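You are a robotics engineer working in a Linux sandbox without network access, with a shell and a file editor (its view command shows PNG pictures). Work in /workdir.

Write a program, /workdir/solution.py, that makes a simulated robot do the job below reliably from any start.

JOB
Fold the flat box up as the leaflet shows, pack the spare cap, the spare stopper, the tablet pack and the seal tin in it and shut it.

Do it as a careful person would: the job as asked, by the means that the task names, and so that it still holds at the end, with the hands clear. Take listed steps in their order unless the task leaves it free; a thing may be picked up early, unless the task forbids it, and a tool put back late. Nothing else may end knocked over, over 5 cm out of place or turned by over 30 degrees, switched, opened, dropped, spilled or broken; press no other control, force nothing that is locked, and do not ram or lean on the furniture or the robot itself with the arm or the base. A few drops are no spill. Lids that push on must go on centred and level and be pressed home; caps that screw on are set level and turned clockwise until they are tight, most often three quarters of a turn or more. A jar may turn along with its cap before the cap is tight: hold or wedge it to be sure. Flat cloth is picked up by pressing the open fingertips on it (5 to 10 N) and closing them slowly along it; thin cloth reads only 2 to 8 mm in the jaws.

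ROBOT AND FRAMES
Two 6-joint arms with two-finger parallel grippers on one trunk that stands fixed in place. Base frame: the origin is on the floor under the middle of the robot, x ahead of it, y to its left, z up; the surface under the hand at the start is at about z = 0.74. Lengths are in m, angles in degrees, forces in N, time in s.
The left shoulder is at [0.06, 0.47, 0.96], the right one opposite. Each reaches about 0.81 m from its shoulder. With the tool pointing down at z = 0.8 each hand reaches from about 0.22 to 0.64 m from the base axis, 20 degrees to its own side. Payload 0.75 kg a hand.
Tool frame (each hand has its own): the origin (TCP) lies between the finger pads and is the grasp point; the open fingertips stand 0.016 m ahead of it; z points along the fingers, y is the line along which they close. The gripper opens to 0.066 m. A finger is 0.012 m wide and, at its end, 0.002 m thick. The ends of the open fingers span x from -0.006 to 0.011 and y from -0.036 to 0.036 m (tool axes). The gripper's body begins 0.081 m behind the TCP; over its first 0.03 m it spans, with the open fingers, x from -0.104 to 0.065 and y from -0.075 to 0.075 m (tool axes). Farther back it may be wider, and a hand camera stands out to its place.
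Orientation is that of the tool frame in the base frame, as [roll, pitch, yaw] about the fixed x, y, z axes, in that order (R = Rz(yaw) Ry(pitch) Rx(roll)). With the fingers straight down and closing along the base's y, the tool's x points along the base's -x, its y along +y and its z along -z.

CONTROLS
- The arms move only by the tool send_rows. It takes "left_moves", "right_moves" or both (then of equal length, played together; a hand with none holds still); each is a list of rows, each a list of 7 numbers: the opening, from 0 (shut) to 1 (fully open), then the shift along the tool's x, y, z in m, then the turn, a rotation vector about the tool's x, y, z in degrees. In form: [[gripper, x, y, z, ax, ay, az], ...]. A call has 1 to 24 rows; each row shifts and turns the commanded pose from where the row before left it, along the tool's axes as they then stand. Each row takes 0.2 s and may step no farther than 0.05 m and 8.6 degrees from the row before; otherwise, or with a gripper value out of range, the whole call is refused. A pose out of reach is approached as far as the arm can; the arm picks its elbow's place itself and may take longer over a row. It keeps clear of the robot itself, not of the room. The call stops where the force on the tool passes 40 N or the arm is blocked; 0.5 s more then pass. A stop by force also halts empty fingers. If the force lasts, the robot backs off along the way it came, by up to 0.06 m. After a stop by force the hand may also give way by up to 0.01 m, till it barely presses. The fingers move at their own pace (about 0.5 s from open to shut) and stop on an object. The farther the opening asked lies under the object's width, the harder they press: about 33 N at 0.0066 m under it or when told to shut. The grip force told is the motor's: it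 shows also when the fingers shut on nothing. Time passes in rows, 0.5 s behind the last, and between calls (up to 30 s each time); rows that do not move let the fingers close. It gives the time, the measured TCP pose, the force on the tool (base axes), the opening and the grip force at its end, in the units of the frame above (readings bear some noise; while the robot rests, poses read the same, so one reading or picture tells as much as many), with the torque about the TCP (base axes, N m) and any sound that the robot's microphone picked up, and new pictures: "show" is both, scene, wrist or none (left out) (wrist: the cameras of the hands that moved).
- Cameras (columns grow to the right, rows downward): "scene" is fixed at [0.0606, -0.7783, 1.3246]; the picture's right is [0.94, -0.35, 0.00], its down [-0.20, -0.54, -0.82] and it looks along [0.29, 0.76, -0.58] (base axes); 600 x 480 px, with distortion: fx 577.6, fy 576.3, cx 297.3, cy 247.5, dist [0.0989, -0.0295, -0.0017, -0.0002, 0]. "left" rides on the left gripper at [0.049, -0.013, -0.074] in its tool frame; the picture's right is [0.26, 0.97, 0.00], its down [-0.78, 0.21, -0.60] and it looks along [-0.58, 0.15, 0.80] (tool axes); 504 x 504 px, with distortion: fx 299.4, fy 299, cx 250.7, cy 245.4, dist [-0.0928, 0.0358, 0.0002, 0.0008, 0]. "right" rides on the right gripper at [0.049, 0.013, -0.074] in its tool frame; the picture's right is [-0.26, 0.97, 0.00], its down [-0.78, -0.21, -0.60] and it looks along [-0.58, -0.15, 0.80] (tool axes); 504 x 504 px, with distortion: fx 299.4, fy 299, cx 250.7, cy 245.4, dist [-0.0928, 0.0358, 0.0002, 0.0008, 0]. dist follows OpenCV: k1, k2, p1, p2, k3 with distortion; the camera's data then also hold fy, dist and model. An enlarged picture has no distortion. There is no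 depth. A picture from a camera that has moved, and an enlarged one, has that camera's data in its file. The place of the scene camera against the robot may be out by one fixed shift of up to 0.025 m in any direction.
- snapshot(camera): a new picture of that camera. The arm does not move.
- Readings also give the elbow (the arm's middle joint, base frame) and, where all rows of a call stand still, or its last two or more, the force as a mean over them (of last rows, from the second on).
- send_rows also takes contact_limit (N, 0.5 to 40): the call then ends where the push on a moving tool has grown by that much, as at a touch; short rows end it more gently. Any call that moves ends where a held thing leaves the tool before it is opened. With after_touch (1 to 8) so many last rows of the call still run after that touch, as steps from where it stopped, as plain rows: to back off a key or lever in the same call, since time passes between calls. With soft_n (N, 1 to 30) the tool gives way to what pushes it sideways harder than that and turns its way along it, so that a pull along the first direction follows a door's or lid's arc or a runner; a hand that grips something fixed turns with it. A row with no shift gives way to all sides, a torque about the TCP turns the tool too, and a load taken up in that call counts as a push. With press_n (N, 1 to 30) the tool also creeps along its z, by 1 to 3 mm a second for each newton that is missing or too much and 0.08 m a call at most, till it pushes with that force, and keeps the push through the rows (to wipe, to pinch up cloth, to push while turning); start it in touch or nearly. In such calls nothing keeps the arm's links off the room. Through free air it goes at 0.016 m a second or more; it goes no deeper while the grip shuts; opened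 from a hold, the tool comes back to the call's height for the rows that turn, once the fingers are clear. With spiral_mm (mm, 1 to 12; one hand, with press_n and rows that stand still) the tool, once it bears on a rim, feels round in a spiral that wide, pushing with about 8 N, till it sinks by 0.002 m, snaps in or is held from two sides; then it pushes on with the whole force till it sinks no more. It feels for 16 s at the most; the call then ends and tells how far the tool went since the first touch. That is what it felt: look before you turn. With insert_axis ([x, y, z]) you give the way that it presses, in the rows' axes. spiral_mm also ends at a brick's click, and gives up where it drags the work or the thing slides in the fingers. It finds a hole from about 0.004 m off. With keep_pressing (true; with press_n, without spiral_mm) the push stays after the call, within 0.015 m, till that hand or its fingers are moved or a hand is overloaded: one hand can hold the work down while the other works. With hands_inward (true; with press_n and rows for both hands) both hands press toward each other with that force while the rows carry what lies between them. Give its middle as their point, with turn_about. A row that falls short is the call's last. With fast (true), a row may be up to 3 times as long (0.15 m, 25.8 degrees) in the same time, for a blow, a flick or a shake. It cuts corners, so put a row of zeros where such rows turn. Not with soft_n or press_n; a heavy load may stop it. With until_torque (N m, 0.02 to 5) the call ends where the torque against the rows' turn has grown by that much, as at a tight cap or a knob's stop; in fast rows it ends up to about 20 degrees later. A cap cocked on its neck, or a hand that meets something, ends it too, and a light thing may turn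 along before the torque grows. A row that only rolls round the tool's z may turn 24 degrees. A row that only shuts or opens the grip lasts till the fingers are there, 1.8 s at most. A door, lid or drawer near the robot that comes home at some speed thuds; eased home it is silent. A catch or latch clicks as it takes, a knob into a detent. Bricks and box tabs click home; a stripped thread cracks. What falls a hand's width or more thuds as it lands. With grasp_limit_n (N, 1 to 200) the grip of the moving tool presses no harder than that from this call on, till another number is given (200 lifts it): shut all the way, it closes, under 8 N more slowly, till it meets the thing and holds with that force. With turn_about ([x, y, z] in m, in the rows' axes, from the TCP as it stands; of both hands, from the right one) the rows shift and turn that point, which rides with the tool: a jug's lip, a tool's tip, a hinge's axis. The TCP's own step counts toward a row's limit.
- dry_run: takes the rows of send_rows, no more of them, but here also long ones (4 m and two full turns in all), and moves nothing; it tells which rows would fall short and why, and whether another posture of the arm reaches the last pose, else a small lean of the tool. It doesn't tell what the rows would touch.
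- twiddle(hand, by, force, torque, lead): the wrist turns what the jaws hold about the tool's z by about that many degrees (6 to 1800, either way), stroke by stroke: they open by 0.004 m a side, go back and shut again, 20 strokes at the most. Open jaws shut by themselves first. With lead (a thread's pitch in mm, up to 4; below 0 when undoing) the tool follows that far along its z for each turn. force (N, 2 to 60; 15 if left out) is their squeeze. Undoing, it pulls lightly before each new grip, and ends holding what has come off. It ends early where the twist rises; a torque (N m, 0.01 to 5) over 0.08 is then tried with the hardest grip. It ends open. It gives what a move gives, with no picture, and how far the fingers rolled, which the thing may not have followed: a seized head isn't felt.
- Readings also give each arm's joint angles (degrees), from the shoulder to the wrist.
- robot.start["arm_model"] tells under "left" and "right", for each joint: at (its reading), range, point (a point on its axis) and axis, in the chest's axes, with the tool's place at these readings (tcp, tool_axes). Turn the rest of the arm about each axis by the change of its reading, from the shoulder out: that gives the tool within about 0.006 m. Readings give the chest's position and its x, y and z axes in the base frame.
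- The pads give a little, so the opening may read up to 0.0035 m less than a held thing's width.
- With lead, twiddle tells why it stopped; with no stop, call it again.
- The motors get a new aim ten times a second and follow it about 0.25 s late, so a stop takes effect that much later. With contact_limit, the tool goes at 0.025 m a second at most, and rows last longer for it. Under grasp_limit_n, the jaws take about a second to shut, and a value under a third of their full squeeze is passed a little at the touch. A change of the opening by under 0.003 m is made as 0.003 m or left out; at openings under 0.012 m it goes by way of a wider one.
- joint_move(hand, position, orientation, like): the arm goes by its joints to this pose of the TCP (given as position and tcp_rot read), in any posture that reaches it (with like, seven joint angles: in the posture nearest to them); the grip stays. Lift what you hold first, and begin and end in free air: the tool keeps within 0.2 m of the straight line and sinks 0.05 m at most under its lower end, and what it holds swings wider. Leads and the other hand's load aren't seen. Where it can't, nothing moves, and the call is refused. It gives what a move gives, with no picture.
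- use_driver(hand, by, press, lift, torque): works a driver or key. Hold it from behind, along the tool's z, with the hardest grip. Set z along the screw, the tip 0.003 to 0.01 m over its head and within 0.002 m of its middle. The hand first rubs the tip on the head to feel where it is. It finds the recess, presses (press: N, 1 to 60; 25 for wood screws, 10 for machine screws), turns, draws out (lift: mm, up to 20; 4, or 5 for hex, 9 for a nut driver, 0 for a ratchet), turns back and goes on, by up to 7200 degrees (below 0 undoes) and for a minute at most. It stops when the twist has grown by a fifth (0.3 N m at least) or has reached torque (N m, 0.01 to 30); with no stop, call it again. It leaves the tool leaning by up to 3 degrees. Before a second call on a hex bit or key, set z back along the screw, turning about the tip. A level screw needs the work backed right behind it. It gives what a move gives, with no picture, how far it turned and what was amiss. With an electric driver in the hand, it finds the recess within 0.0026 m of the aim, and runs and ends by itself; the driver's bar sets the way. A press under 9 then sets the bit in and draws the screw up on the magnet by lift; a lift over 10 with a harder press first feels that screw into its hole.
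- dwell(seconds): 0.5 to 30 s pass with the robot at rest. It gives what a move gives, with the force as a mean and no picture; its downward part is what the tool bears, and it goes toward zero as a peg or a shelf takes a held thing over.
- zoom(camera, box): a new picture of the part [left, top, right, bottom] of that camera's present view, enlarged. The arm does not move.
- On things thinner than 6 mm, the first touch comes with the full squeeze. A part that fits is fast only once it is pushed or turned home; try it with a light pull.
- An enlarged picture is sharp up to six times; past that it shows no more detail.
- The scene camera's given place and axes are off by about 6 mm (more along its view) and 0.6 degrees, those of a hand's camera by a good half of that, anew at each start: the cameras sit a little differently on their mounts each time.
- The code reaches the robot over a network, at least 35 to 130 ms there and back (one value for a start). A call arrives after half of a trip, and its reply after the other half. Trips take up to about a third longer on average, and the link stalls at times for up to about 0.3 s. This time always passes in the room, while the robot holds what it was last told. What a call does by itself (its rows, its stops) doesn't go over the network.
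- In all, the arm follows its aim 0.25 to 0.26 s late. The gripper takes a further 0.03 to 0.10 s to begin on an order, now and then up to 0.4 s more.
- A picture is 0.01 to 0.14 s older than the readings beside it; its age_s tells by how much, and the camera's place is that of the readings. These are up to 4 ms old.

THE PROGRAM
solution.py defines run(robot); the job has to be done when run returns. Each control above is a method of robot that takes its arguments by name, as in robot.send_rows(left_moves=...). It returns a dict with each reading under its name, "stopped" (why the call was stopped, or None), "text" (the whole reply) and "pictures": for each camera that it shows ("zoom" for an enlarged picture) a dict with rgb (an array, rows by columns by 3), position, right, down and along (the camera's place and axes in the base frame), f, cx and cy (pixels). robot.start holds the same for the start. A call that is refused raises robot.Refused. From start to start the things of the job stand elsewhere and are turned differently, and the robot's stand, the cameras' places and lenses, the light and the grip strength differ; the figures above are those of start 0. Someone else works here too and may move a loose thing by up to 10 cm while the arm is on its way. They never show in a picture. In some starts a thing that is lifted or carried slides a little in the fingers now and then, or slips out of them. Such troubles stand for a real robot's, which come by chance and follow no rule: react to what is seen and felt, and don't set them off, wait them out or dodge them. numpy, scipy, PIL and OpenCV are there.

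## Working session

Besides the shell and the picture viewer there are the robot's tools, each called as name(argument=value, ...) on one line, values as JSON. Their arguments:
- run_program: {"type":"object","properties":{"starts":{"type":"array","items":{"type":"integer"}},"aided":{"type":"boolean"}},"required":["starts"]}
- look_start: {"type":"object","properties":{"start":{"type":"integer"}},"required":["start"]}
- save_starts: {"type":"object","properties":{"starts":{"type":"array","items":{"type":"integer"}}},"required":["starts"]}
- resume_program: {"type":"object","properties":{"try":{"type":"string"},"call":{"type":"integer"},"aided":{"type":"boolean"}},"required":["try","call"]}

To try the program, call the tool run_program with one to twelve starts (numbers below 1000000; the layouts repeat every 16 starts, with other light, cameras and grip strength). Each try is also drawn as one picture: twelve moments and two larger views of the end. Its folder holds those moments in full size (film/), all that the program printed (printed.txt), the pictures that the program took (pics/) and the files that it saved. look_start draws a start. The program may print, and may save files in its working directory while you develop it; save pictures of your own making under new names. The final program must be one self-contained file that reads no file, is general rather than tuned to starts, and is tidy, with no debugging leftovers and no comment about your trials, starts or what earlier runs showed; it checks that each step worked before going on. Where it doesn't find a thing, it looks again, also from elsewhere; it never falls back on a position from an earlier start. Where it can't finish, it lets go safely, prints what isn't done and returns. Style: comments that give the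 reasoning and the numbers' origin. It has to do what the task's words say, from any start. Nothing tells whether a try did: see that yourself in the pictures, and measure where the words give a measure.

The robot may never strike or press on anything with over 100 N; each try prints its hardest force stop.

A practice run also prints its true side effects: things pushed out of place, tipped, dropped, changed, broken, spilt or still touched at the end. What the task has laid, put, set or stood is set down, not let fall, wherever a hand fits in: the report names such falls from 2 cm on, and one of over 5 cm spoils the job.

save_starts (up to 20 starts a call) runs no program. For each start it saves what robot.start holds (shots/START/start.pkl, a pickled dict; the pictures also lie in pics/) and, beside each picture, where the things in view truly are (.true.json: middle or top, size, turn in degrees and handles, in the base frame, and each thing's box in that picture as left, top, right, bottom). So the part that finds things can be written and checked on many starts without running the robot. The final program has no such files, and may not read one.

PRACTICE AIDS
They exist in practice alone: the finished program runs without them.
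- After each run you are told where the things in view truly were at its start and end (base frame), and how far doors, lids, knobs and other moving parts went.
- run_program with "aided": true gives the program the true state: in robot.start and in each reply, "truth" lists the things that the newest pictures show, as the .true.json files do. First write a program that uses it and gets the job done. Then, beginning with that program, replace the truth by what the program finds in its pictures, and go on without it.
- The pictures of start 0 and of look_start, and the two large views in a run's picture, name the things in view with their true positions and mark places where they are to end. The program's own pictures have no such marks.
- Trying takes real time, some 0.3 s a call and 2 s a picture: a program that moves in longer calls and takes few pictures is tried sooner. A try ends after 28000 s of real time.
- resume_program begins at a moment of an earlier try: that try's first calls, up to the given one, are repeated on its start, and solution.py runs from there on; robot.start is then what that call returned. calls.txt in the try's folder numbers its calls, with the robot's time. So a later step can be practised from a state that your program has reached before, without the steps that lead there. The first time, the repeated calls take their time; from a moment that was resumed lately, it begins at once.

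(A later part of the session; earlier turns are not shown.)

```bash
cd /workdir; cat src/a_core.py src/b_box.py
```

```text
from itertools import product

import cv2
import numpy as np
from scipy.ndimage import gaussian_filter1d, map_coordinates, minimum_filter1d
from scipy.optimize import least_squares
from scipy.spatial.transform import Rotation

# --------------------------------------------------------------------------------------------------
# Small geometry.  Lengths are in mm throughout, except in the robot's own calls.
# --------------------------------------------------------------------------------------------------
HANDS = ("left", "right")
TABLE = 740.0
UP = np.array([0.0, 0.0, 1.0])
LEVEL = np.array([1.0, 1.0, 0.0])
DOWN = np.diag([-1.0, 1.0, -1.0])
rad, deg, norm = np.radians, np.degrees, np.linalg.norm


def vec(*a):
    return np.array(a, float)


def unit(v):
    return v / (norm(v, axis=-1, keepdims=True) + 1e-12)


def bearing(degrees):
    return vec(np.cos(rad(degrees)), np.sin(rad(degrees)), 0)


def rot_y(a):
    c, s = np.cos(a), np.sin(a)
    return np.array([[c, 0, s], [0, 1, 0], [-s, 0, c]])


def rot_z(a):
    c, s = np.cos(a), np.sin(a)
    return np.array([[c, -s, 0], [s, c, 0], [0, 0, 1]])


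def expm(w):
    return cv2.Rodrigues(np.array(w, float))[0]


def logm(R):
    return Rotation.from_matrix(R).as_rotvec()


def tool(z, y):
    """Tool axes with the fingers along z that close as nearly along y as they can."""
    z = unit(z)
    y = unit(y - z * (z @ y))
    return np.column_stack([np.cross(y, z), y, z])


def flipped(R):
    """The same grip with the hand rolled half a turn."""
    return R * vec(-1, -1, 1)


def other(hand):
    return HANDS[hand == "left"]


class Trouble(Exception):
    """A step could not be done."""


# --------------------------------------------------------------------------------------------------
# The arms
# --------------------------------------------------------------------------------------------------
# Links as robot.start["arm_model"] gives them with all joints at zero.
TURNS = (rot_z, rot_y, rot_y, rot_z, rot_y, rot_z)
LINKS = np.array([[0, 0, 0], [59.55, 0, 300], [0, 0, 200], [0, 0, 100], [0, 0, 104.7], [0, 0, 95]])
UPPER, CRANK = np.hypot(59.55, 300), np.arctan2(59.55, 300)
FORE, HAND = 300.0, 199.7
# The joints' ranges less a margin for the lag; the elbow is straight at 11 degrees.
Q_LOW, Q_HIGH = rad([-170, -100, 22, -171, -101, -171]), rad([170, 66, 172, 171, 122, 171])
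# The joints act as springs (N m / rad) with dry friction, which shows as a play between command and reading.
GAIN = vec(70, 265, 250, 55, 70, 15)
PLAY = rad([0.05, 0.78, 0.35, 0.1, 0.15, 0.15])
SAG = rad(0.12)                 # per N m of own weight at the shoulder and the elbow
TIP = 16.0                      # fingertips ahead of the TCP
MIDDLE = vec(2.8, 0, 0)         # the fingertips' middle lies this far beside the tool's z; all poses count from it
SPAN = 66.0                     # widest opening
# Balls (x, y, z, radius; tool axes) round one finger, counted from its pad, and round the rail, cameras and wrist.
FINGER = np.array([(3, 1, 11, 6), (2, 4, 0, 10), (-8, 8, -16, 12), (8, 8, -16, 12), (-13, 13, -36, 16),
                   (13, 13, -36, 16), (0, 17, -62, 22)], float)
BODY = np.array([(0, y, -90, 22) for y in (-60, -30, 0, 30, 60)] + [(44, 0, -90, 27), (-92, 0, -120, 27), (-60, 0, -130, 26)]
                + [(0, 0, z, 36) for z in (-125, -165, -205)], float)


def chain(q):
    """Pose of the TCP from the shoulder, and the joints' places and axes."""
    R, p, places, axes = np.eye(3), np.zeros(3), [], []
    for turn, link, a in zip(TURNS, LINKS, q):
        places.append(p)
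        axes.append(R[:, 2 if turn is rot_z else 1])
        R = R @ turn(a)
        p = p + R @ link
    return p, R, np.array(places), np.array(axes)


def unchain(p, R, near):
    """Joint angles for a TCP pose from the shoulder, with the wrist's posture nearest to `near`."""
    w = p - HAND * R[:, 2]
    bend = np.arccos(np.clip((w @ w - UPPER ** 2 - FORE ** 2) / (2 * UPPER * FORE), -1, 1))
    waist = np.arctan2(w[1], w[0])
    lift = np.arctan2(np.hypot(w[0], w[1]), w[2]) - np.arctan2(FORE * np.sin(bend), UPPER + FORE * np.cos(bend))
    W = (rot_z(waist) @ rot_y(lift + bend)).T @ R
    both = [vec(waist, lift - CRANK, bend + CRANK, np.arctan2(s * W[1, 2], s * W[0, 2]),
                s * np.arccos(np.clip(W[2, 2], -1, 1)), np.arctan2(s * W[2, 1], -s * W[2, 0])) for s in (1, -1)]
    return min(both, key=lambda q: np.abs(q - near)[3:5].sum())


def within(q, margin=0):
    return bool((q > Q_LOW + rad(margin)).all() and (q < Q_HIGH - rad(margin)).all())


def sag(q):
    """How far the arm's own weight (about 0.8, 0.7 and 0.9 kg a link) pulls the joints down."""
    p, R, places, _ = chain(q)
    reach = np.hypot(*np.array([0.68 * places[2], places[3], p - 125 * R[:, 2], places[2]])[:, :2].T) / 1000
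    mass = vec(0.8, 0.7, 0.9)
    return SAG * 9.81 * vec(0, mass @ reach[:3], mass[1:] @ (reach[1:3] - reach[3]), 0, 0, 0)


class Pose:
    """Where a hand is to be: the point `at` of the tool at p, its axes R, the opening g and a push in N.

    `lead` adds the joints' play to the command; in contact that would turn into force, so there it is off.
    """

    def __init__(self, p, R, g, at=(0, 0, TIP), push=(0, 0, 0), lead=True):
        self.p, self.R, self.g, self.lead = np.array(p, float), R, float(g), lead
        self.at, self.push = np.array(at, float), np.array(push, float)

    @property
    def tcp(self):
        return self.p - self.R @ self.at

    def but(self, shift=(0, 0, 0), **changes):
        new = Pose(**{**vars(self), **changes})
        new.p = new.p + shift
        return new

    def slack(self, shift=(0, 0, 0), **changes):
        return self.but(shift, push=(0, 0, 0), lead=True, **changes)

    def toward(self, other, t):
        return Pose(self.p + t * (other.p - self.p), self.R @ expm(t * logm(self.R.T @ other.R)),
                    self.g + t * (other.g - self.g), other.at, self.push + t * (other.push - self.push), other.lead)


class Arm:
    """One arm: what its motors read, what it was told, and where its hand truly is."""

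    def __init__(self, name, start):
        self.name = name
        self.side = 1 if name == "left" else -1
        self.shoulder = vec(60, 470 * self.side, 0) + 1000 * np.array(start["chest position"])
        # Errors that the pictures reveal: 6 joint zeros, the base's shift and tilt, the camera's shift and turn.
        self.errors = np.zeros(17)
        self.read(start)
        p, R = self.true()
        shot = start["pictures"][name]
        self.mount = (R.T @ (1000 * np.array(shot["position"]) - p),
                      R.T @ np.column_stack([shot[k] for k in ("right", "down", "along")]))
        self.goal = Pose(p, R, SPAN)
        self.settle()
        # The first command points straight down.
        self.told = (self.told[0], DOWN.copy())

    def settle(self):
        """Takes the command to be where the arm now rests."""
        self.told = chain(self.q - sag(self.q))[:2]
        self.aim, self.heading, self.bias, self.trim = self.q.copy(), np.zeros(6), np.zeros(6), np.zeros(3)
        self.goal = Pose(*self.true(), self.goal.g, at=(0, 0, 0))

    def read(self, reading):
        rough = rad(np.delete(reading[self.name + "_joint angles"], 2)) * vec(-self.side, 1, 1, -self.side, 1, -self.side)
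        # The pose is read more finely than the joints, so the angles come from it.
        R = Rotation.from_euler("xyz", reading[self.name + "_tcp_rot"], degrees=True).as_matrix()
        q = unchain(1000 * np.array(reading[self.name + "_position"]) - self.shoulder, R, rough)
        self.q = q if np.abs(q - rough).max() < rad(0.6) else rough
        self.width = 1000 * reading[self.name + "_width"]
        self.force = np.array(reading[self.name + "_contact_force"])

    def true(self, q=None, errors=None):
        """The TCP's true pose for these motor angles."""
        e = self.errors if errors is None else errors
        p, R = chain((self.q if q is None else q) + e[:6])[:2]
        B = expm([e[9], e[10], 0])
        return self.shoulder + e[6:9] + B @ (p + R @ MIDDLE), B @ R

    def camera(self, q=None, errors=None):
        """The hand camera's true place and its axes (right, down, along)."""
        e = self.errors if errors is None else errors
        p, R = self.true(q, e)
        return p + R @ (self.mount[0] + e[11:14]), R @ expm(e[14:]) @ self.mount[1]

    def point(self, at=None):
        p, R = self.true()
        return p + R @ (self.goal.at if at is None else np.array(at, float))

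    def balls(self, q, g):
        """Middles and radii of balls that cover the hand and the forearm."""
        p, R = self.true(q)
        finger = FINGER + vec(0, g / 2, 0, 0)
        hand = np.vstack([finger, finger * vec(1, -1, 1, 1), BODY])
        places = chain(q)[2] + self.shoulder
        return np.vstack([p + (hand[:, :3] - MIDDLE) @ R.T, np.linspace(places[2], places[4], 8)]), np.r_[hand[:, 3], [34] * 8]

    def solve(self, pose, near=vec(0, 0, 0, 0, 1, 0)):
        """Motor angles for a true pose; unless told otherwise, with the forearm rolled as little as can be."""
        e = self.errors
        B = expm([e[9], e[10], 0])
        return unchain(B.T @ (pose.tcp - pose.R @ MIDDLE - self.shoulder - e[6:9]), B.T @ pose.R, near + e[:6]) - e[:6]

    def reaches(self, pose, margin=0):
        return within(self.solve(pose), margin)

    def step(self, q, pose):
        """The step that brings the motors to q: the command leads by the play, the sag and the wanted push."""
        self.heading = np.clip(self.heading + (q - self.aim) / rad(0.15), -1, 1)
        self.aim, self.goal = q, pose
        p, R, places, axes = chain(q)
        lever = np.cross(axes, p + R @ pose.at - places) / 1000
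        p0, R0 = self.told
        self.told = p, R = chain(q + self.bias + PLAY * self.heading * pose.lead - sag(q) + lever @ pose.push / GAIN)[:2]
        return p - p0, R0, logm(R0.T @ R)

    def learn(self):
        """In free air, what is left between aim and reading is the command's own offset."""
        if abs(self.aim[4]) > rad(20):
            self.bias += 0.6 * np.clip(self.aim - self.q, -rad(1.5), rad(1.5)) * (np.abs(self.heading) > 0.9)


# --------------------------------------------------------------------------------------------------
# The box.  Its frame: origin on the table under the middle of the base, u along the front wall
# (away from the robot), v toward the front wall, z up.  Points of a panel are named by their
# place in the flat blank.  All sizes are measured in enlarged pictures of the blank.
# --------------------------------------------------------------------------------------------------
CARD = 3.0
NEAR, FAR = -1, 1


def mirrored(*half):
    return list(half) + [(-u, v) for u, v in half[::-1]]


# Each panel: its parent, the direction that leads away from its crease, the crease's distance from the middle.
CREASES = {"front": ("base", (0, 1), 74.2), "top": ("front", (0, 1), 117.2), "inner": ("top", (0, 1), 124.0),
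           "back": ("base", (0, -1), 74.1), "lid": ("back", (0, -1), 117.0), "flap": ("lid", (0, -1), 254.9)}
# Outlines, clockwise from above.
OUTLINES = {"base": mirrored((91.5, 74.2), (91.5, -74.1)),
            "front": mirrored((92.5, 117.2), (92.5, 79), (91, 74.2)),
            "top": mirrored((88.6, 124), (88.6, 117.2)),
            "inner": mirrored((33, 165.4), (34, 168.5), (65.5, 168.5), (66.5, 165.4), (86.3, 165.4), (88.7, 124)),
            "back": mirrored((91.5, -74.1), (91.5, -117)),
            "lid": mirrored((88, -117), (88, -255.5)),
            "flap": mirrored((82.8, -255.5), (70.6, -290.2))}
for _s in (NEAR, FAR):
    for _name, _crease, _outline in (
            ("side", ("base", (_s, 0), 91.5), [(91.5, 71), (134.6, 71), (134.6, -71), (91.5, -71)]),
            ("front ear", (("side", _s), (0, 1), 70.8), [(94, 127.1), (122.6, 127.1), (132.8, 107), (132.8, 70.8), (94, 70.8)]),
            ("back ear", (("side", _s), (0, -1), 70.8),
             [(94, -70.8), (132.8, -70.8), (132.8, -101.3), (122.5, -121.3), (94, -121.3)]),
            ("wing", ("lid", (_s, 0), 86.9), [(86.9, -123), (92.2, -124), (99.5, -127.9), (106.8, -135.4), (113.4, -145.5),
                                              (122.2, -161.2), (122.2, -235.2), (86.9, -249.2)])):
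        CREASES[_name, _s] = _crease
        OUTLINES[_name, _s] = [(_s * u, v) for u, v in _outline[::_s]]
OUTLINES = {panel: np.array(outline, float) for panel, outline in OUTLINES.items()}
PANELS = list(OUTLINES)
HINGES = list(CREASES)
FRONT = ("front", "top", "inner")


def hangs_on(panel, crease):
    return panel == crease or panel != "base" and hangs_on(CREASES[panel][0], crease)


def faces(outline):
    """The half spaces (normals, distances) whose common part is a panel's convex hull."""
    hull = cv2.convexHull(outline.astype(np.float32), clockwise=True)[:, 0].astype(float)
    sides = unit(np.cross(UP, np.c_[np.roll(hull, -1, 0) - hull, 0 * hull[:, 0]]))
    return np.vstack([sides, UP, -UP]), np.r_[(sides[:, :2] * hull).sum(1), CARD, 0]


def rim(outline, step=4.0):
    """Points along a panel's outline and their outward normals; corners are left out, as pictures round them."""
    points, normals = [], []
    for a, b in zip(outline, np.roll(outline, -1, 0)):
        length = norm(b - a)
        for t in np.linspace(3, length - 3, int((length - 3) / step)):
            points.append([*(a + (b - a) * t / length), 0])
            normals.append(unit(np.cross(UP, [*(b - a), 0])))
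    return np.array(points), np.array(normals)


FACES = {panel: faces(outline) for panel, outline in OUTLINES.items()}
RIMS = {panel: rim(outline) for panel, outline in OUTLINES.items()}
MOVES_WITH = np.array([[hangs_on(panel, crease) for crease in HINGES] for panel in PANELS])


class Box:
    """Where the box lies and how far each crease is bent (degrees)."""

    def __init__(self, centre, yaw, angles=()):
        self.centre, self.yaw = vec(centre[0], centre[1], TABLE), float(yaw)
        self.angles = {**dict.fromkeys(CREASES, 0.0), **dict(angles)}
        self.frames = {"base": (rot_z(rad(self.yaw)), self.centre)}

    def bent(self, angles):
        return Box(self.centre, self.yaw, {**self.angles, **dict(angles)})

    def changed(self, d):
        """The box after a change of x, y, yaw and the creases' angles."""
        return Box(self.centre[:2] + d[:2], self.yaw + d[2], {k: self.angles[k] + a for k, a in zip(HINGES, d[3:])})

    def frame(self, panel="base"):
        """(R, t) that takes the flat blank's points of this panel to the robot's base frame."""
        if panel not in self.frames:
            parent, out, distance = CREASES[panel]
            R, t = self.frame(parent)
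            hinge = vec(out[0] * distance, out[1] * distance, CARD / 2)
            turn = expm(rad(self.angles[panel]) * vec(out[1], -out[0], 0))
            self.frames[panel] = R @ turn, t + R @ (hinge - turn @ hinge)
        return self.frames[panel]

    def at(self, u, v, z=0.0, panel="base"):
        R, t = self.frame(panel)
        return t + R @ vec(u, v, z)

    def way(self, u, v, z=0.0, panel="base"):
        return self.frame(panel)[0] @ vec(u, v, z)

    def local(self, points, panel="base"):
        R, t = self.frame(panel)
        return (points - t) @ R

    def corners(self, panel):
        R, t = self.frame(panel)
        flat = t + OUTLINES[panel] @ R[:, :2].T
        return np.vstack([flat, flat + CARD * R[:, 2]])

    def distance(self, points):
        """From each point to the nearest panel, taken as a rectangle."""
        gaps = []
        for panel, outline in OUTLINES.items():
            p = self.local(points, panel)
            gaps.append(norm(p - np.clip(p, np.r_[outline.min(0), 0], np.r_[outline.max(0), CARD]), axis=1))
        return np.min(gaps, axis=0)

    def hit(self, eye, points):
        """Where the rays from the eye through the points first meet the box, as a share of the way to the point."""
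        first = np.full(len(points), np.inf)
        for panel, (normals, distances) in FACES.items():
            start = self.local(eye, panel)
            rate = (self.local(points, panel) - start) @ normals.T + 1e-9
            t = (distances - normals @ start) / rate
            enter, leave = np.where(rate < 0, t, 0).max(1), np.where(rate > 0, t, np.inf).min(1)
            first = np.where(enter < leave, np.minimum(first, enter), first)
        return first

    def contours(self, eye):
        """Points of the edges that show from the eye: place, outward direction across the ray, panel, and whether
        card (rather than the table) lies behind."""
        parts = []
        for i, panel in enumerate(PANELS):
            (R, t), (flat, out) = self.frame(panel), RIMS[panel]
            view = self.local(eye, panel) - flat - CARD / 2 * UP
            # The outline runs between a face that shows and one that does not; but a cut face that is not turned to
            # the light is so dark that the edge seems to lie where the broad face ends.
            shown = np.sign(view[:, 2:]) * UP
            face = np.where(((out * view).sum(1) > 0)[:, None], -shown, shown)
            seeming = np.where((out @ R[2] > 0.5)[:, None], face, 0.8 * shown + 0.2 * face)
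            across = unit(np.cross(np.cross(out, UP), view))
            across *= np.sign((across * (out + face)).sum(1))[:, None]
            parts.append((t + (flat + CARD / 2 * (UP + face)) @ R.T, CARD / 2 * (seeming - face) @ R.T, across @ R.T,
                          np.full(len(flat), i)))
        points, shift, across, panels = map(np.concatenate, zip(*parts))
        reach = norm(points - eye, axis=1)
        behind = np.array([(self.hit(eye, points + d * across) - 1) * reach for d in (0.5, 2, 4)])
        bare, backed = np.isinf(behind).all(0), np.isfinite(behind).all(0) & (behind > 8).all(0)
        keep = bare | backed
        return (points + shift)[keep], across[keep], panels[keep], backed[keep]

    def leverage(self, points, across, panels):
        """How far each point moves along `across` for a unit of each change that `changed` takes."""
        columns = [across[:, 0], across[:, 1], rad(np.cross(points - self.centre, across)[:, 2])]
        for k, crease in enumerate(HINGES):
            parent, (u, v), distance = CREASES[crease]
            arm = points - self.at(u * distance, v * distance, CARD / 2, parent)
            columns.append(rad(np.cross(arm, across) @ self.way(v, -u, 0, parent)) * MOVES_WITH[panels, k])
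        return np.column_stack(columns)
```

```bash
cd /workdir; cat src/c_move.py
```

```text
# --------------------------------------------------------------------------------------------------
# Moving
# --------------------------------------------------------------------------------------------------
PLATFORM = (190.0, 835.0)       # x of the front edge, z of the top of the plate that the arms stand on
FINGER_BALLS = 2 * len(FINGER)


class Stopped(Trouble):
    """The robot ended a call early."""


class Mover:
    """Plans and plays paths for one or both hands."""

    def __init__(self, robot):
        self.robot = robot
        self.reading = robot.start
        self.arms = {h: Arm(h, robot.start) for h in HANDS}
        self.box = None
        self.far_limit = lambda y: np.full(np.shape(y), 520.0)
        self.heard = ""

    def take(self, reading):
        self.reading = reading
        self.heard += str(reading.get("heard") or "")
        for arm in self.arms.values():
            arm.read(reading)

    def wait(self, seconds):
        self.take(self.robot.dwell(seconds=seconds))

    def room(self, arm, q, g):
        """The gap that the arm leaves to the platform and to the leaflet, which leans back by at least 1 in 2."""
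        p, r = arm.balls(q, g)
        platform = np.hypot(np.maximum(p[:, 0] - PLATFORM[0], 0), np.maximum(p[:, 2] - PLATFORM[1], 0))
        leaflet = 0.9 * (self.far_limit(p[:, 1]) + 0.5 * (p[:, 2] - TABLE) - p[:, 0])
        return (np.minimum(platform, leaflet) - r).min()

    def clearance(self, arm, q, g):
        """The gap to everything: the room, the things on the table (up to 30 mm high), the box and the other arm."""
        p, r = arm.balls(q, g)
        second = self.arms[other(arm.name)]
        p2, r2 = second.balls(second.aim, second.goal.g)
        gaps = np.minimum(p[:, 2] - TABLE - 30, (norm(p[:, None] - p2, axis=2) - r2).min(1))
        if self.box:
            gaps = np.minimum(gaps, self.box.distance(p))
        return min((gaps - r).min(), self.room(arm, q, g))

    def straight(self, arm, poses, pace):
        """Joint angles along straight lines through the poses, at `pace` mm a row at the most."""
        path, last, q = [], arm.goal, arm.aim
        for pose in poses:
            last = Pose(last.tcp + last.R @ pose.at, last.R, last.g, pose.at, last.push)
            n = int(np.ceil(max(norm(pose.p - last.p) / pace, deg(norm(logm(last.R.T @ pose.R))) / min(7, pace),
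                                norm(pose.push - last.push) / 4, abs(pose.g - last.g) / max(2 * pace, 8), 1)))
            for i in range(1, n + 1):
                step = last.toward(pose, i / n)
                q = arm.solve(step, q)
                if not within(q) and not within(q, -3):
                    raise Trouble(f"the {arm.name} arm does not reach {step.p.round()}")
                path.append((q, step))
            last = pose
        return path

    def route(self, arm, pose):
        """A way through free air, straight in the joints, with the shoulder raised on the way as far as it takes."""
        end = arm.solve(pose)
        if not within(end):
            raise Trouble(f"the {arm.name} arm does not reach {pose.p.round()}")
        enough = min(20, self.clearance(arm, arm.aim, arm.goal.g) - 2, self.clearance(arm, end, pose.g) - 2)
        ways = []
        for raised in (0, 8, 16, 26, 38):
            lift = rad(raised) * vec(0, -1, 0.5, 0, 0, 0)
            stops, way = [arm.aim, arm.aim + lift, end + lift, end], []
            for a, b in zip(stops, stops[1:]):
                n = np.ceil(max(norm(chain(a)[0] - chain(b)[0]) / 35, deg(np.abs(b - a)).max() / 7))
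                way += list(np.linspace(a, b, int(n) + 1)[1:])
            way = way or [end]
            openings = np.linspace(arm.goal.g, pose.g, len(way) + 1)[1:]
            gap = min(self.clearance(arm, q, g) for q, g in zip(way, openings))
            ways.append((gap, [(q, pose.but(g=g)) for q, g in zip(way, openings)]))
            if gap >= enough:
                break
        gap, way = max(ways, key=lambda w: w[0])
        if gap < min(enough, 0) - 5:
            raise Trouble(f"the {arm.name} arm finds no free way to {pose.p.round()}")
        return way

    def play(self, paths, rest=0, **options):
        """Sends the paths, stretched to one length, in as many calls as they need."""
        n = max(map(len, paths.values()))
        rows = {h: [] for h in paths}
        for i in range(1, n + rest + 1):
            steps = {}
            for h, path in paths.items():
                arm, k = self.arms[h], min(i, n) * len(path) // n
                steps[h] = arm.step(*(path[k - 1] if k else (arm.aim, arm.goal)))
            parts = int(max(max(norm(d) / 48, deg(norm(w)) / 8.4) for d, _, w in steps.values())) + 1
            for h, (d, R, w) in steps.items():
                for k in range(parts):
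                    shift = (R @ expm(w * k / parts)).T @ d / parts / 1000
                    rows[h].append([float(x) for x in (np.clip(self.arms[h].goal.g / SPAN, 0, 1), *shift, *deg(w / parts))])
        total = max(map(len, rows.values()))
        show = options.pop("show", None)
        for i in range(0, total, 24):
            if show and i + 24 >= total:
                options["show"] = show
            self.take(self.robot.send_rows(**{h + "_moves": r[i:i + 24] for h, r in rows.items()}, **options))
            if self.reading["stopped"]:
                for h in paths:
                    self.arms[h].settle()
                raise Stopped(self.reading["stopped"])
        for h in paths:
            # Near a straight wrist the arm may roll its forearm over; the same pose then has other angles.
            arm = self.arms[h]
            arm.aim = unchain(*chain(arm.aim)[:2], arm.q)

    def go(self, pace=30, rest=0, free=False, **targets):
        """Straight lines through one or more poses for each hand named; other keywords go to send_rows."""
        options = {k: targets.pop(k) for k in list(targets) if k not in HANDS}
        self.play({h: self.straight(self.arms[h], t if isinstance(t, list) else [t], pace) for h, t in targets.items()},
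                  rest, **options)
        if free:
            for h in targets:
                self.arms[h].learn()

    def move(self, hand, poses, pace=30, **options):
        self.go(pace, **{hand: poses}, **options)

    def hover(self, hand, pose, **options):
        self.play({hand: self.route(self.arms[hand], pose)}, **options)
        self.arms[hand].learn()

    def grip(self, hand, g, limit=None):
        """Only the fingers move; a row without a step lasts till they are there.  Returns the opening."""
        arm = self.arms[hand]
        arm.goal = arm.goal.but(g=g)
        options = {"grasp_limit_n": limit} if limit else {}
        self.take(self.robot.send_rows(**{hand + "_moves": [[g / SPAN, 0, 0, 0, 0, 0, 0]] * 2}, **options))
        return arm.width

    def lift_clear(self, *hands, height=90):
        """Takes the push off and goes straight up."""
        goals = {h: self.arms[h].goal for h in hands}
        self.go(20, **{h: [p.slack(4 * UP), p.slack(max(TABLE + height - p.p[2], 5) * UP)] for h, p in goals.items()})

    def stand_by(self, *hands):
        for h in hands:
            side = self.arms[h].side
            pose = Pose(vec(310, 370 * side, TABLE + 170), rot_z(rad(-30 * side)) @ DOWN, self.arms[h].goal.g)
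            if norm(self.arms[h].goal.tcp - pose.tcp) > 5:
                self.hover(h, pose)

    def viewpoint(self, hand, target, offset, heading):
        """The pose that puts the hand's camera at target + offset, with the picture's lower edge toward `heading`.

        The target shows 24 degrees off the tool's z, in the middle of the part that the open fingers leave free.
        """
        R = tool(-offset, np.cross(UP, heading)) @ rot_y(rad(24))
        return Pose(target + offset, R, SPAN, at=self.arms[hand].mount[0])
```

```bash
cd /workdir; cat src/d_see.py
```

```text
# --------------------------------------------------------------------------------------------------
# Seeing.  Only the hand cameras are used: they can be put where the view is free.
# --------------------------------------------------------------------------------------------------
# The table as a grid of cells, x along the first axis.
CELL, CORNER = 3.0, vec(90, -660)
GRID = np.dstack([*np.meshgrid(CORNER[0] + CELL * np.arange(240), CORNER[1] + CELL * np.arange(440), indexing="ij"),
                  np.full((240, 440), TABLE)])
# A colour cast shifts log(red / blue) alike for all things; the card lies this far above the blue table.
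CARD_WARMTH = 0.83


class Picture:
    """A hand camera's picture, with the motor angles at which it was taken."""

    def __init__(self, arm, shot):
        self.arm, self.q = arm, arm.q.copy()
        self.eye, self.axes = arm.camera()
        self.focal, self.middle = vec(shot["f"], shot.get("fy", shot["f"])), vec(shot["cx"], shot["cy"])
        self.dist = shot.get("dist", np.zeros(5))
        rgb = shot["rgb"].astype(np.float32) + 1
        red, green, blue = np.log(cv2.GaussianBlur(rgb, (0, 0), 1.0)).transpose(2, 0, 1)
        self.light = (red + green + blue) / 3
        lit = self.light > np.log(30)
        counts = gaussian_filter1d(np.histogram((red - blue)[self.light > np.log(55)], np.arange(-0.7, 0.91, 0.01))[0] * 1.0, 2)
        cast = -0.695 + 0.01 * (counts[:65] + counts[83:148]).argmax()
        # Warmth is 0 on the table, 1 on card and about 0.45 on anything grey; both are close to 0.05 in greenness.
        self.warmth, self.greenness = (red - blue - cast) / CARD_WARMTH, green - (red + blue) / 2
        plain = lit & (np.abs(self.greenness - 0.05) < 0.14)
        self.card, self.table = plain & (np.abs(self.warmth - 1.05) < 0.3), plain & (np.abs(self.warmth) < 0.2)
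        # This mix is nought for the table in light and in shade, so its steps lie just on the card's edges.
        self.cover = cv2.GaussianBlur(rgb[..., 0] - np.float32(np.exp(cast)) * rgb[..., 2], (0, 0), 0.6)

    def move(self, twist):
        self.eye, self.axes = self.eye + twist[:3], expm(twist[3:]) @ self.axes

    def pixels(self, points):
        p = (points - self.eye) @ self.axes
        xy = p[..., :2] / np.maximum(p[..., 2:], 1)
        r2 = np.minimum((xy ** 2).sum(-1, keepdims=True), 2)
        k1, k2, p1, p2 = self.dist[:4]
        xy = xy * (1 + k1 * r2 + k2 * r2 ** 2 + 2 * (xy @ vec(p2, p1))[..., None]) + r2 * vec(p2, p1)
        return xy * self.focal + self.middle

    def sample(self, image, points):
        """The image's values at these points in space; nought outside the picture."""
        pixels = self.pixels(points)
        return map_coordinates(np.float32(image), [pixels[..., 1], pixels[..., 0]], order=1)

    def evidence(self):
        """For each cell of the table: 1 if its ray shows card, -1 if bare table, else 0."""
        return self.sample(1.0 * self.card - self.table, GRID)

    def shadow(self, solids, twist=np.zeros(6)):
        """The cells that these convex solids hide from the camera, were it moved by the twist."""
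        mask, turn = np.zeros(GRID.shape[:2], np.uint8), expm(twist[3:])
        for corners in solids:
            rays = (corners - self.eye - twist[:3]) @ turn
            cells = (self.eye[:2] + rays[:, :2] * (self.eye[2] - TABLE) / np.maximum(-rays[:, 2:], 15) - CORNER) / CELL
            cv2.fillConvexPoly(mask, cv2.convexHull(np.int32(16 * cells[:, ::-1])), 1, shift=4)
        return mask

    def edges(self, box, reach):
        """Looks for the box's edges up to `reach` pixels from where they should be.

        Returns the points, their directions and panels, how far off each edge was found (mm), and how sure that is.
        """
        points, across, panels, backed = box.contours(self.eye)
        pixel = norm(points - self.eye, axis=1) / self.focal[0]
        steps = np.arange(-reach - 4, reach + 4.1, 0.5)
        line = points[:, None] + across[:, None] * (pixel[:, None] * steps)[..., None]
        card, table, cover, light = (self.sample(image, line) for image in (self.card, self.table, self.cover, self.light))
        inner, outer, before, after = np.s_[:, :-16], np.s_[:, 16:], np.s_[:, 7:-9], np.s_[:, 9:-7]
        bare = (cover[before] - cover[after]) / np.maximum(cover[inner], 5) * (card[inner] > 0.5) * (table[outer] > 0.5)
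        # Card before card shows only as a step in brightness.
        shaded = np.abs(light[before] - light[after]) * (card[inner] > 0.5) * (card[outer] > 0.5)
        strength = np.where(backed[:, None], shaded / 0.03, bare / 0.08)
        best = (strength * (1 - 0.3 * np.abs(steps[8:-8]) / reach)).argmax(1)
        inside = (best > 0) & (best < strength.shape[1] - 1)
        a, b, c = (strength[np.arange(len(best)), np.clip(best + k, 0, strength.shape[1] - 1)] for k in (-1, 0, 1))
        offset = steps[best + 8] + 0.2 * ~backed + 0.25 * np.clip((a - c) / np.minimum(a - 2 * b + c, -1e-6), -1, 1)
        found = inside & (b > 1)
        sigma = pixel * np.where(backed, 2, 1)
        return points[found], across[found], panels[found], (offset * pixel)[found], sigma[found]


def search(score, spread, rounds=7, count=150):
    """The best offset in a normal distribution with this covariance, by drawing closer round the best draws."""
    random = np.random.default_rng(0)
    draws, scores = np.zeros((1, len(spread))), [score(np.zeros(len(spread)))]
    middle, cloud = draws[0], spread
    for _ in range(rounds):
        new = random.multivariate_normal(middle, cloud, count, method="eigh")
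        draws, scores = np.vstack([draws, new]), scores + [score(d) for d in new]
        elite = draws[np.argsort(scores)[-count // 8:]]
        middle, cloud = elite[len(elite) // 2:].mean(0), 1.5 * np.cov(elite.T) + 0.1 * cloud
    return draws[np.argmax(scores)]


def refine(pictures, box, spread, wobble, reaches):
    """Fits the box and the cameras to the edges in the pictures.

    `spread` is how far each of the box's numbers may be out, `wobble` the covariance of a camera's shift and turn.
    Returns the box, the edges' information matrix, and for each edge that was found its panel and whether it fits.
    """
    n = len(spread)
    prior = np.diag(np.r_[1 / (np.square(spread) + 1e-6), np.zeros(6 * len(pictures))])
    prior[n:, n:] = np.kron(np.eye(len(pictures)), np.linalg.inv(wobble))
    total = np.zeros(len(prior))
    for reach in reaches:
        rows, offsets, seen = [], [], []
        for i, picture in enumerate(pictures):
            points, across, panels, offset, sigma = picture.edges(box, reach)
            J = np.zeros((len(points), len(prior)))
            J[:, :n] = box.leverage(points, across, panels)
            J[:, n + 6 * i:n + 6 * i + 6] = -np.c_[across, np.cross(points - picture.eye, across)]
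            rows.append(J / sigma[:, None])
            offsets.append(offset / sigma)
            seen.append(panels)
        J, offsets = np.vstack(rows), np.concatenate(offsets)
        step, scale = np.zeros(len(prior)), max(reach / 6, 0.5)
        for _ in range(10):
            left = offsets - J @ step
            weights = 1 / (scale ** 2 + left ** 2)
            information = J.T @ (J * weights[:, None])
            step = np.linalg.solve(information + prior, J.T @ (weights * offsets) - prior @ total)
        total += step
        box = box.changed(step[:n])
        for i, picture in enumerate(pictures):
            picture.move(step[n + 6 * i:n + 6 * i + 6])
    return box, information, np.concatenate(seen), np.abs(left) < 1.2


def solids(box):
    return [box.corners(panel) for panel in PANELS]


# What a calibrated camera's place (mm) and turn may still be out by, from posture to posture.
WOBBLE = np.diag(np.r_[[0.4] * 3, rad([0.1] * 3)] ** 2)
# Sizes of an arm's errors as the task gives them: a few degrees at the wrist, some millimetres at the mounts.
ERROR_SIZES = np.r_[rad([1.5, 0.7, 0.7, 5, 2.5, 4]), [3] * 3, rad([0.6, 0.6]), [4] * 3, rad([0.3] * 3)]


class Calibration:
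    """The flat blank is a target of known shape: each picture of it tells where the camera truly was."""

    def __init__(self, arms, pictures):
        self.arms, self.sightings = arms, []
        self.first = self.blank = self.find_blank(pictures)
        self.sizes = np.r_[ERROR_SIZES, ERROR_SIZES, 40, 40, 8]
        self.state, self.covariance = np.zeros(37), np.eye(37)

    @staticmethod
    def find_blank(pictures):
        """Slides the blank's outline, at all turns, over what the pictures show on the table."""
        evidence, found = np.float32(sum(picture.evidence() for picture in pictures)), []
        for yaw in range(-180, 180, 5):
            template = np.zeros((221, 221), np.float32)
            for corners in solids(Box((0, 0), yaw)):
                cv2.fillConvexPoly(template, cv2.convexHull(np.int32(corners[:, 1::-1] / CELL + 110.5)), 1)
            score = cv2.filter2D(evidence, -1, template, borderType=cv2.BORDER_CONSTANT)
            found.append((score.max(), GRID.reshape(-1, 3)[score.argmax()], yaw))
        score, centre, yaw = max(found, key=lambda f: f[0] * (1 if abs(f[2]) < 90 else 0.9))
        if score < 0.4 * template.sum():
            raise Trouble("the flat box is not to be seen")
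        return Box(centre, yaw)

    def unpack(self, state):
        x = state * self.sizes
        return dict(zip(HANDS, (x[:17], x[17:34]))), self.first.changed(x[34:])

    def misfit(self, state, sightings):
        """For each sighting, the twist from the camera as it was seen (in the blank's frame) to the camera as modelled."""
        errors, blank = self.unpack(state)
        R, t = blank.frame()
        twists = []
        for arm, q, eye, axes, _ in sightings:
            place, turned = arm.camera(q, errors[arm.name])
            twists.append(np.r_[place - t - R @ eye, logm(turned @ (R @ axes).T)])
        return twists

    def sighting(self, picture, weight=None):
        return picture.arm, picture.q, self.blank.local(picture.eye), self.blank.frame()[0].T @ picture.axes, weight

    def doubt(self, picture):
        """The covariance of the picture's camera against the blank, as things stand."""
        sighting = [self.sighting(picture)]
        J = np.array([self.misfit(self.state + 0.01 * d, sighting)[0] for d in np.eye(37)]).T / 0.01
        return J @ self.covariance @ J.T + WOBBLE

    def add(self, picture):
        """Takes in a picture; returns whether the blank was found in it."""
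        picture.eye, picture.axes = picture.arm.camera(picture.q)
        doubt, evidence, parts = self.doubt(picture), picture.evidence(), solids(self.blank)
        if deg(np.sqrt(np.trace(doubt[3:, 3:]))) > 1:
            picture.move(search(lambda twist: (evidence * picture.shadow(parts, twist)).sum(), 2 * doubt))
        _, information, _, fits = refine([picture], self.blank, np.zeros(17), 4 * doubt, (20, 14, 10, 6, 4, 3))
        if fits.sum() < 40 or fits.mean() < 0.8:
            return False
        covariance = np.linalg.inv(information[17:, 17:] / 4 + np.linalg.inv(100 * doubt)) + WOBBLE
        self.sightings.append(self.sighting(picture, np.linalg.cholesky(np.linalg.inv(covariance)).T))
        fit = least_squares(lambda state: np.concatenate(
            [state] + [s[4] @ twist for s, twist in zip(self.sightings, self.misfit(state, self.sightings))]),
            self.state, loss="soft_l1", f_scale=2.5, max_nfev=8)
        self.state, self.covariance = fit.x, np.linalg.inv(fit.jac.T @ fit.jac)
        errors, self.blank = self.unpack(self.state)
        for hand, arm in self.arms.items():
            arm.errors = errors[hand]
        return True


def locate(pictures, box, doubts):
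    """The box as the pictures show it, starting from `box`; `doubts` are the creases that may have bent far."""
    spread = np.r_[8, 8, 3, [15 if k in doubts else 1 if abs(box.angles[k]) < 2 else 3 for k in HINGES]]
    box, _, panels, fits = refine(pictures, box, spread, WOBBLE, (10, 6, 4, 3))
    return box


def disc(radius):
    return cv2.getStructuringElement(cv2.MORPH_ELLIPSE, (2 * int(radius / CELL) + 1,) * 2)


class Table:
    """Which part of the table is free: whatever stands on it hides its blue from every side."""

    def __init__(self, pictures, blank):
        free = sum(cv2.erode(np.uint8(picture.evidence() < -0.5), disc(4)) for picture in pictures) > 0
        free |= (blank.distance(GRID.reshape(-1, 3)) < 1).reshape(free.shape)
        # Holes up to the size of the loose things are closed: those will be moved.
        self.free = cv2.morphologyEx(np.uint8(free), cv2.MORPH_CLOSE, disc(42))
        x, self.y, start = GRID[:, 0, 0], GRID[0, :, 1], int((400 - CORNER[0]) / CELL)
        self.front = np.percentile(x[start - np.cumprod(self.free[start::-1], 0).sum(0).astype(int) + 1][np.abs(self.y) < 330], 60)
        self.back = minimum_filter1d(400 + CELL * np.cumprod(self.free[start:], 0).sum(0), 9)
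        self.back[self.back < 440] = 700

    def far_limit(self, y):
        return np.interp(y, self.y, self.back)


class Item:
    """One of the four things.  `colour` picks its pixels, which fill a solid from `low` to its top, `inset` smaller."""

    def __init__(self, name, length, width, height, colour, spot, closing, low=0.0, inset=0.0):
        self.name, self.width, self.height, self.colour, self.spot, self.closing = name, width, height, colour, spot, closing
        self.round, self.radius = length == width, length / 2 if length == width else np.hypot(length, width) / 2
        ring = ([(width / 2 - inset) * bearing(a) for a in range(0, 360, 20)] if self.round else
                [vec(a * length / 2, b * width / 2, 0) for a in (-1, 1) for b in (-1, 1)])
        self.solid = np.array([p + z * UP for p in ring for z in (low, height)])
        self.place, self.yaw = None, 0.0

    def find(self, picture):
        """(misfit, foot, yaw) for each blob of this colour that has the thing's size and shape."""
        mask = cv2.morphologyEx(np.uint8(picture.sample(self.colour(picture), GRID) > 0.5), cv2.MORPH_CLOSE, disc(4))
        found = []
        for outline in cv2.findContours(cv2.morphologyEx(mask, cv2.MORPH_OPEN, disc(4)), cv2.RETR_EXTERNAL, cv2.CHAIN_APPROX_NONE)[0]:
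            if not 400 < cv2.contourArea(outline) * CELL ** 2 < 9000:
                continue
            blob = cv2.fillConvexPoly(np.zeros_like(mask), cv2.convexHull(outline), 1)
            share = 1 - self.solid[:, 2].mean() / (picture.eye[2] - TABLE)
            foot = GRID[blob > 0].mean(0) * share + (picture.eye * LEVEL + TABLE * UP) * (1 - share)
            if not (np.abs(picture.pixels(foot) - picture.middle) < 235).all():
                continue
            shadows = {yaw: picture.shadow([foot + self.solid @ rot_z(rad(yaw)).T]) for yaw in range(0, 1 if self.round else 180, 2)}
            misfits = {yaw: 1 - (shadow & blob).sum() / (shadow | blob).sum() for yaw, shadow in shadows.items()}
            yaw = min(misfits, key=misfits.get)
            found.append((misfits[yaw], foot, yaw))
        return [f for f in found if f[0] < 0.35]

    def update(self, pictures, reach=1000):
        """Takes the best sighting within `reach` of where the thing was; returns whether there was one."""
        found = [f for picture in pictures for f in self.find(picture) if self.place is None or norm(f[1] - self.place) < reach]
        if found:
            _, self.place, self.yaw = min(found, key=lambda f: f[0])
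        return bool(found)


def items():
    """In the order of packing, each with its place in the box (u, v) and the line along which the fingers close there.

    The places leave 10 mm between the things, and room at the walls for the fingers, the wings and the flap.
    """
    return [Item("tablet pack", 75, 42, 20, lambda p: (p.greenness > 0.25) & (p.warmth < 0.8), (-38, -29), 90),
            Item("seal tin", 50, 50, 19, lambda p: (p.greenness > 0.22) & (p.warmth > 1.3), (40, -28), 0, low=19, inset=3),
            Item("spare cap", 50, 50, 24, lambda p: (p.warmth < -0.3) & (np.abs(p.greenness) < 0.25), (-36, 26), 0),
            Item("spare stopper", 39, 39, 26, lambda p: (p.light < np.median(p.light[p.table | p.card]) - 0.55)
                 & (np.abs(p.warmth - 0.45) < 0.3), (36, 28), 0, low=12)]
```

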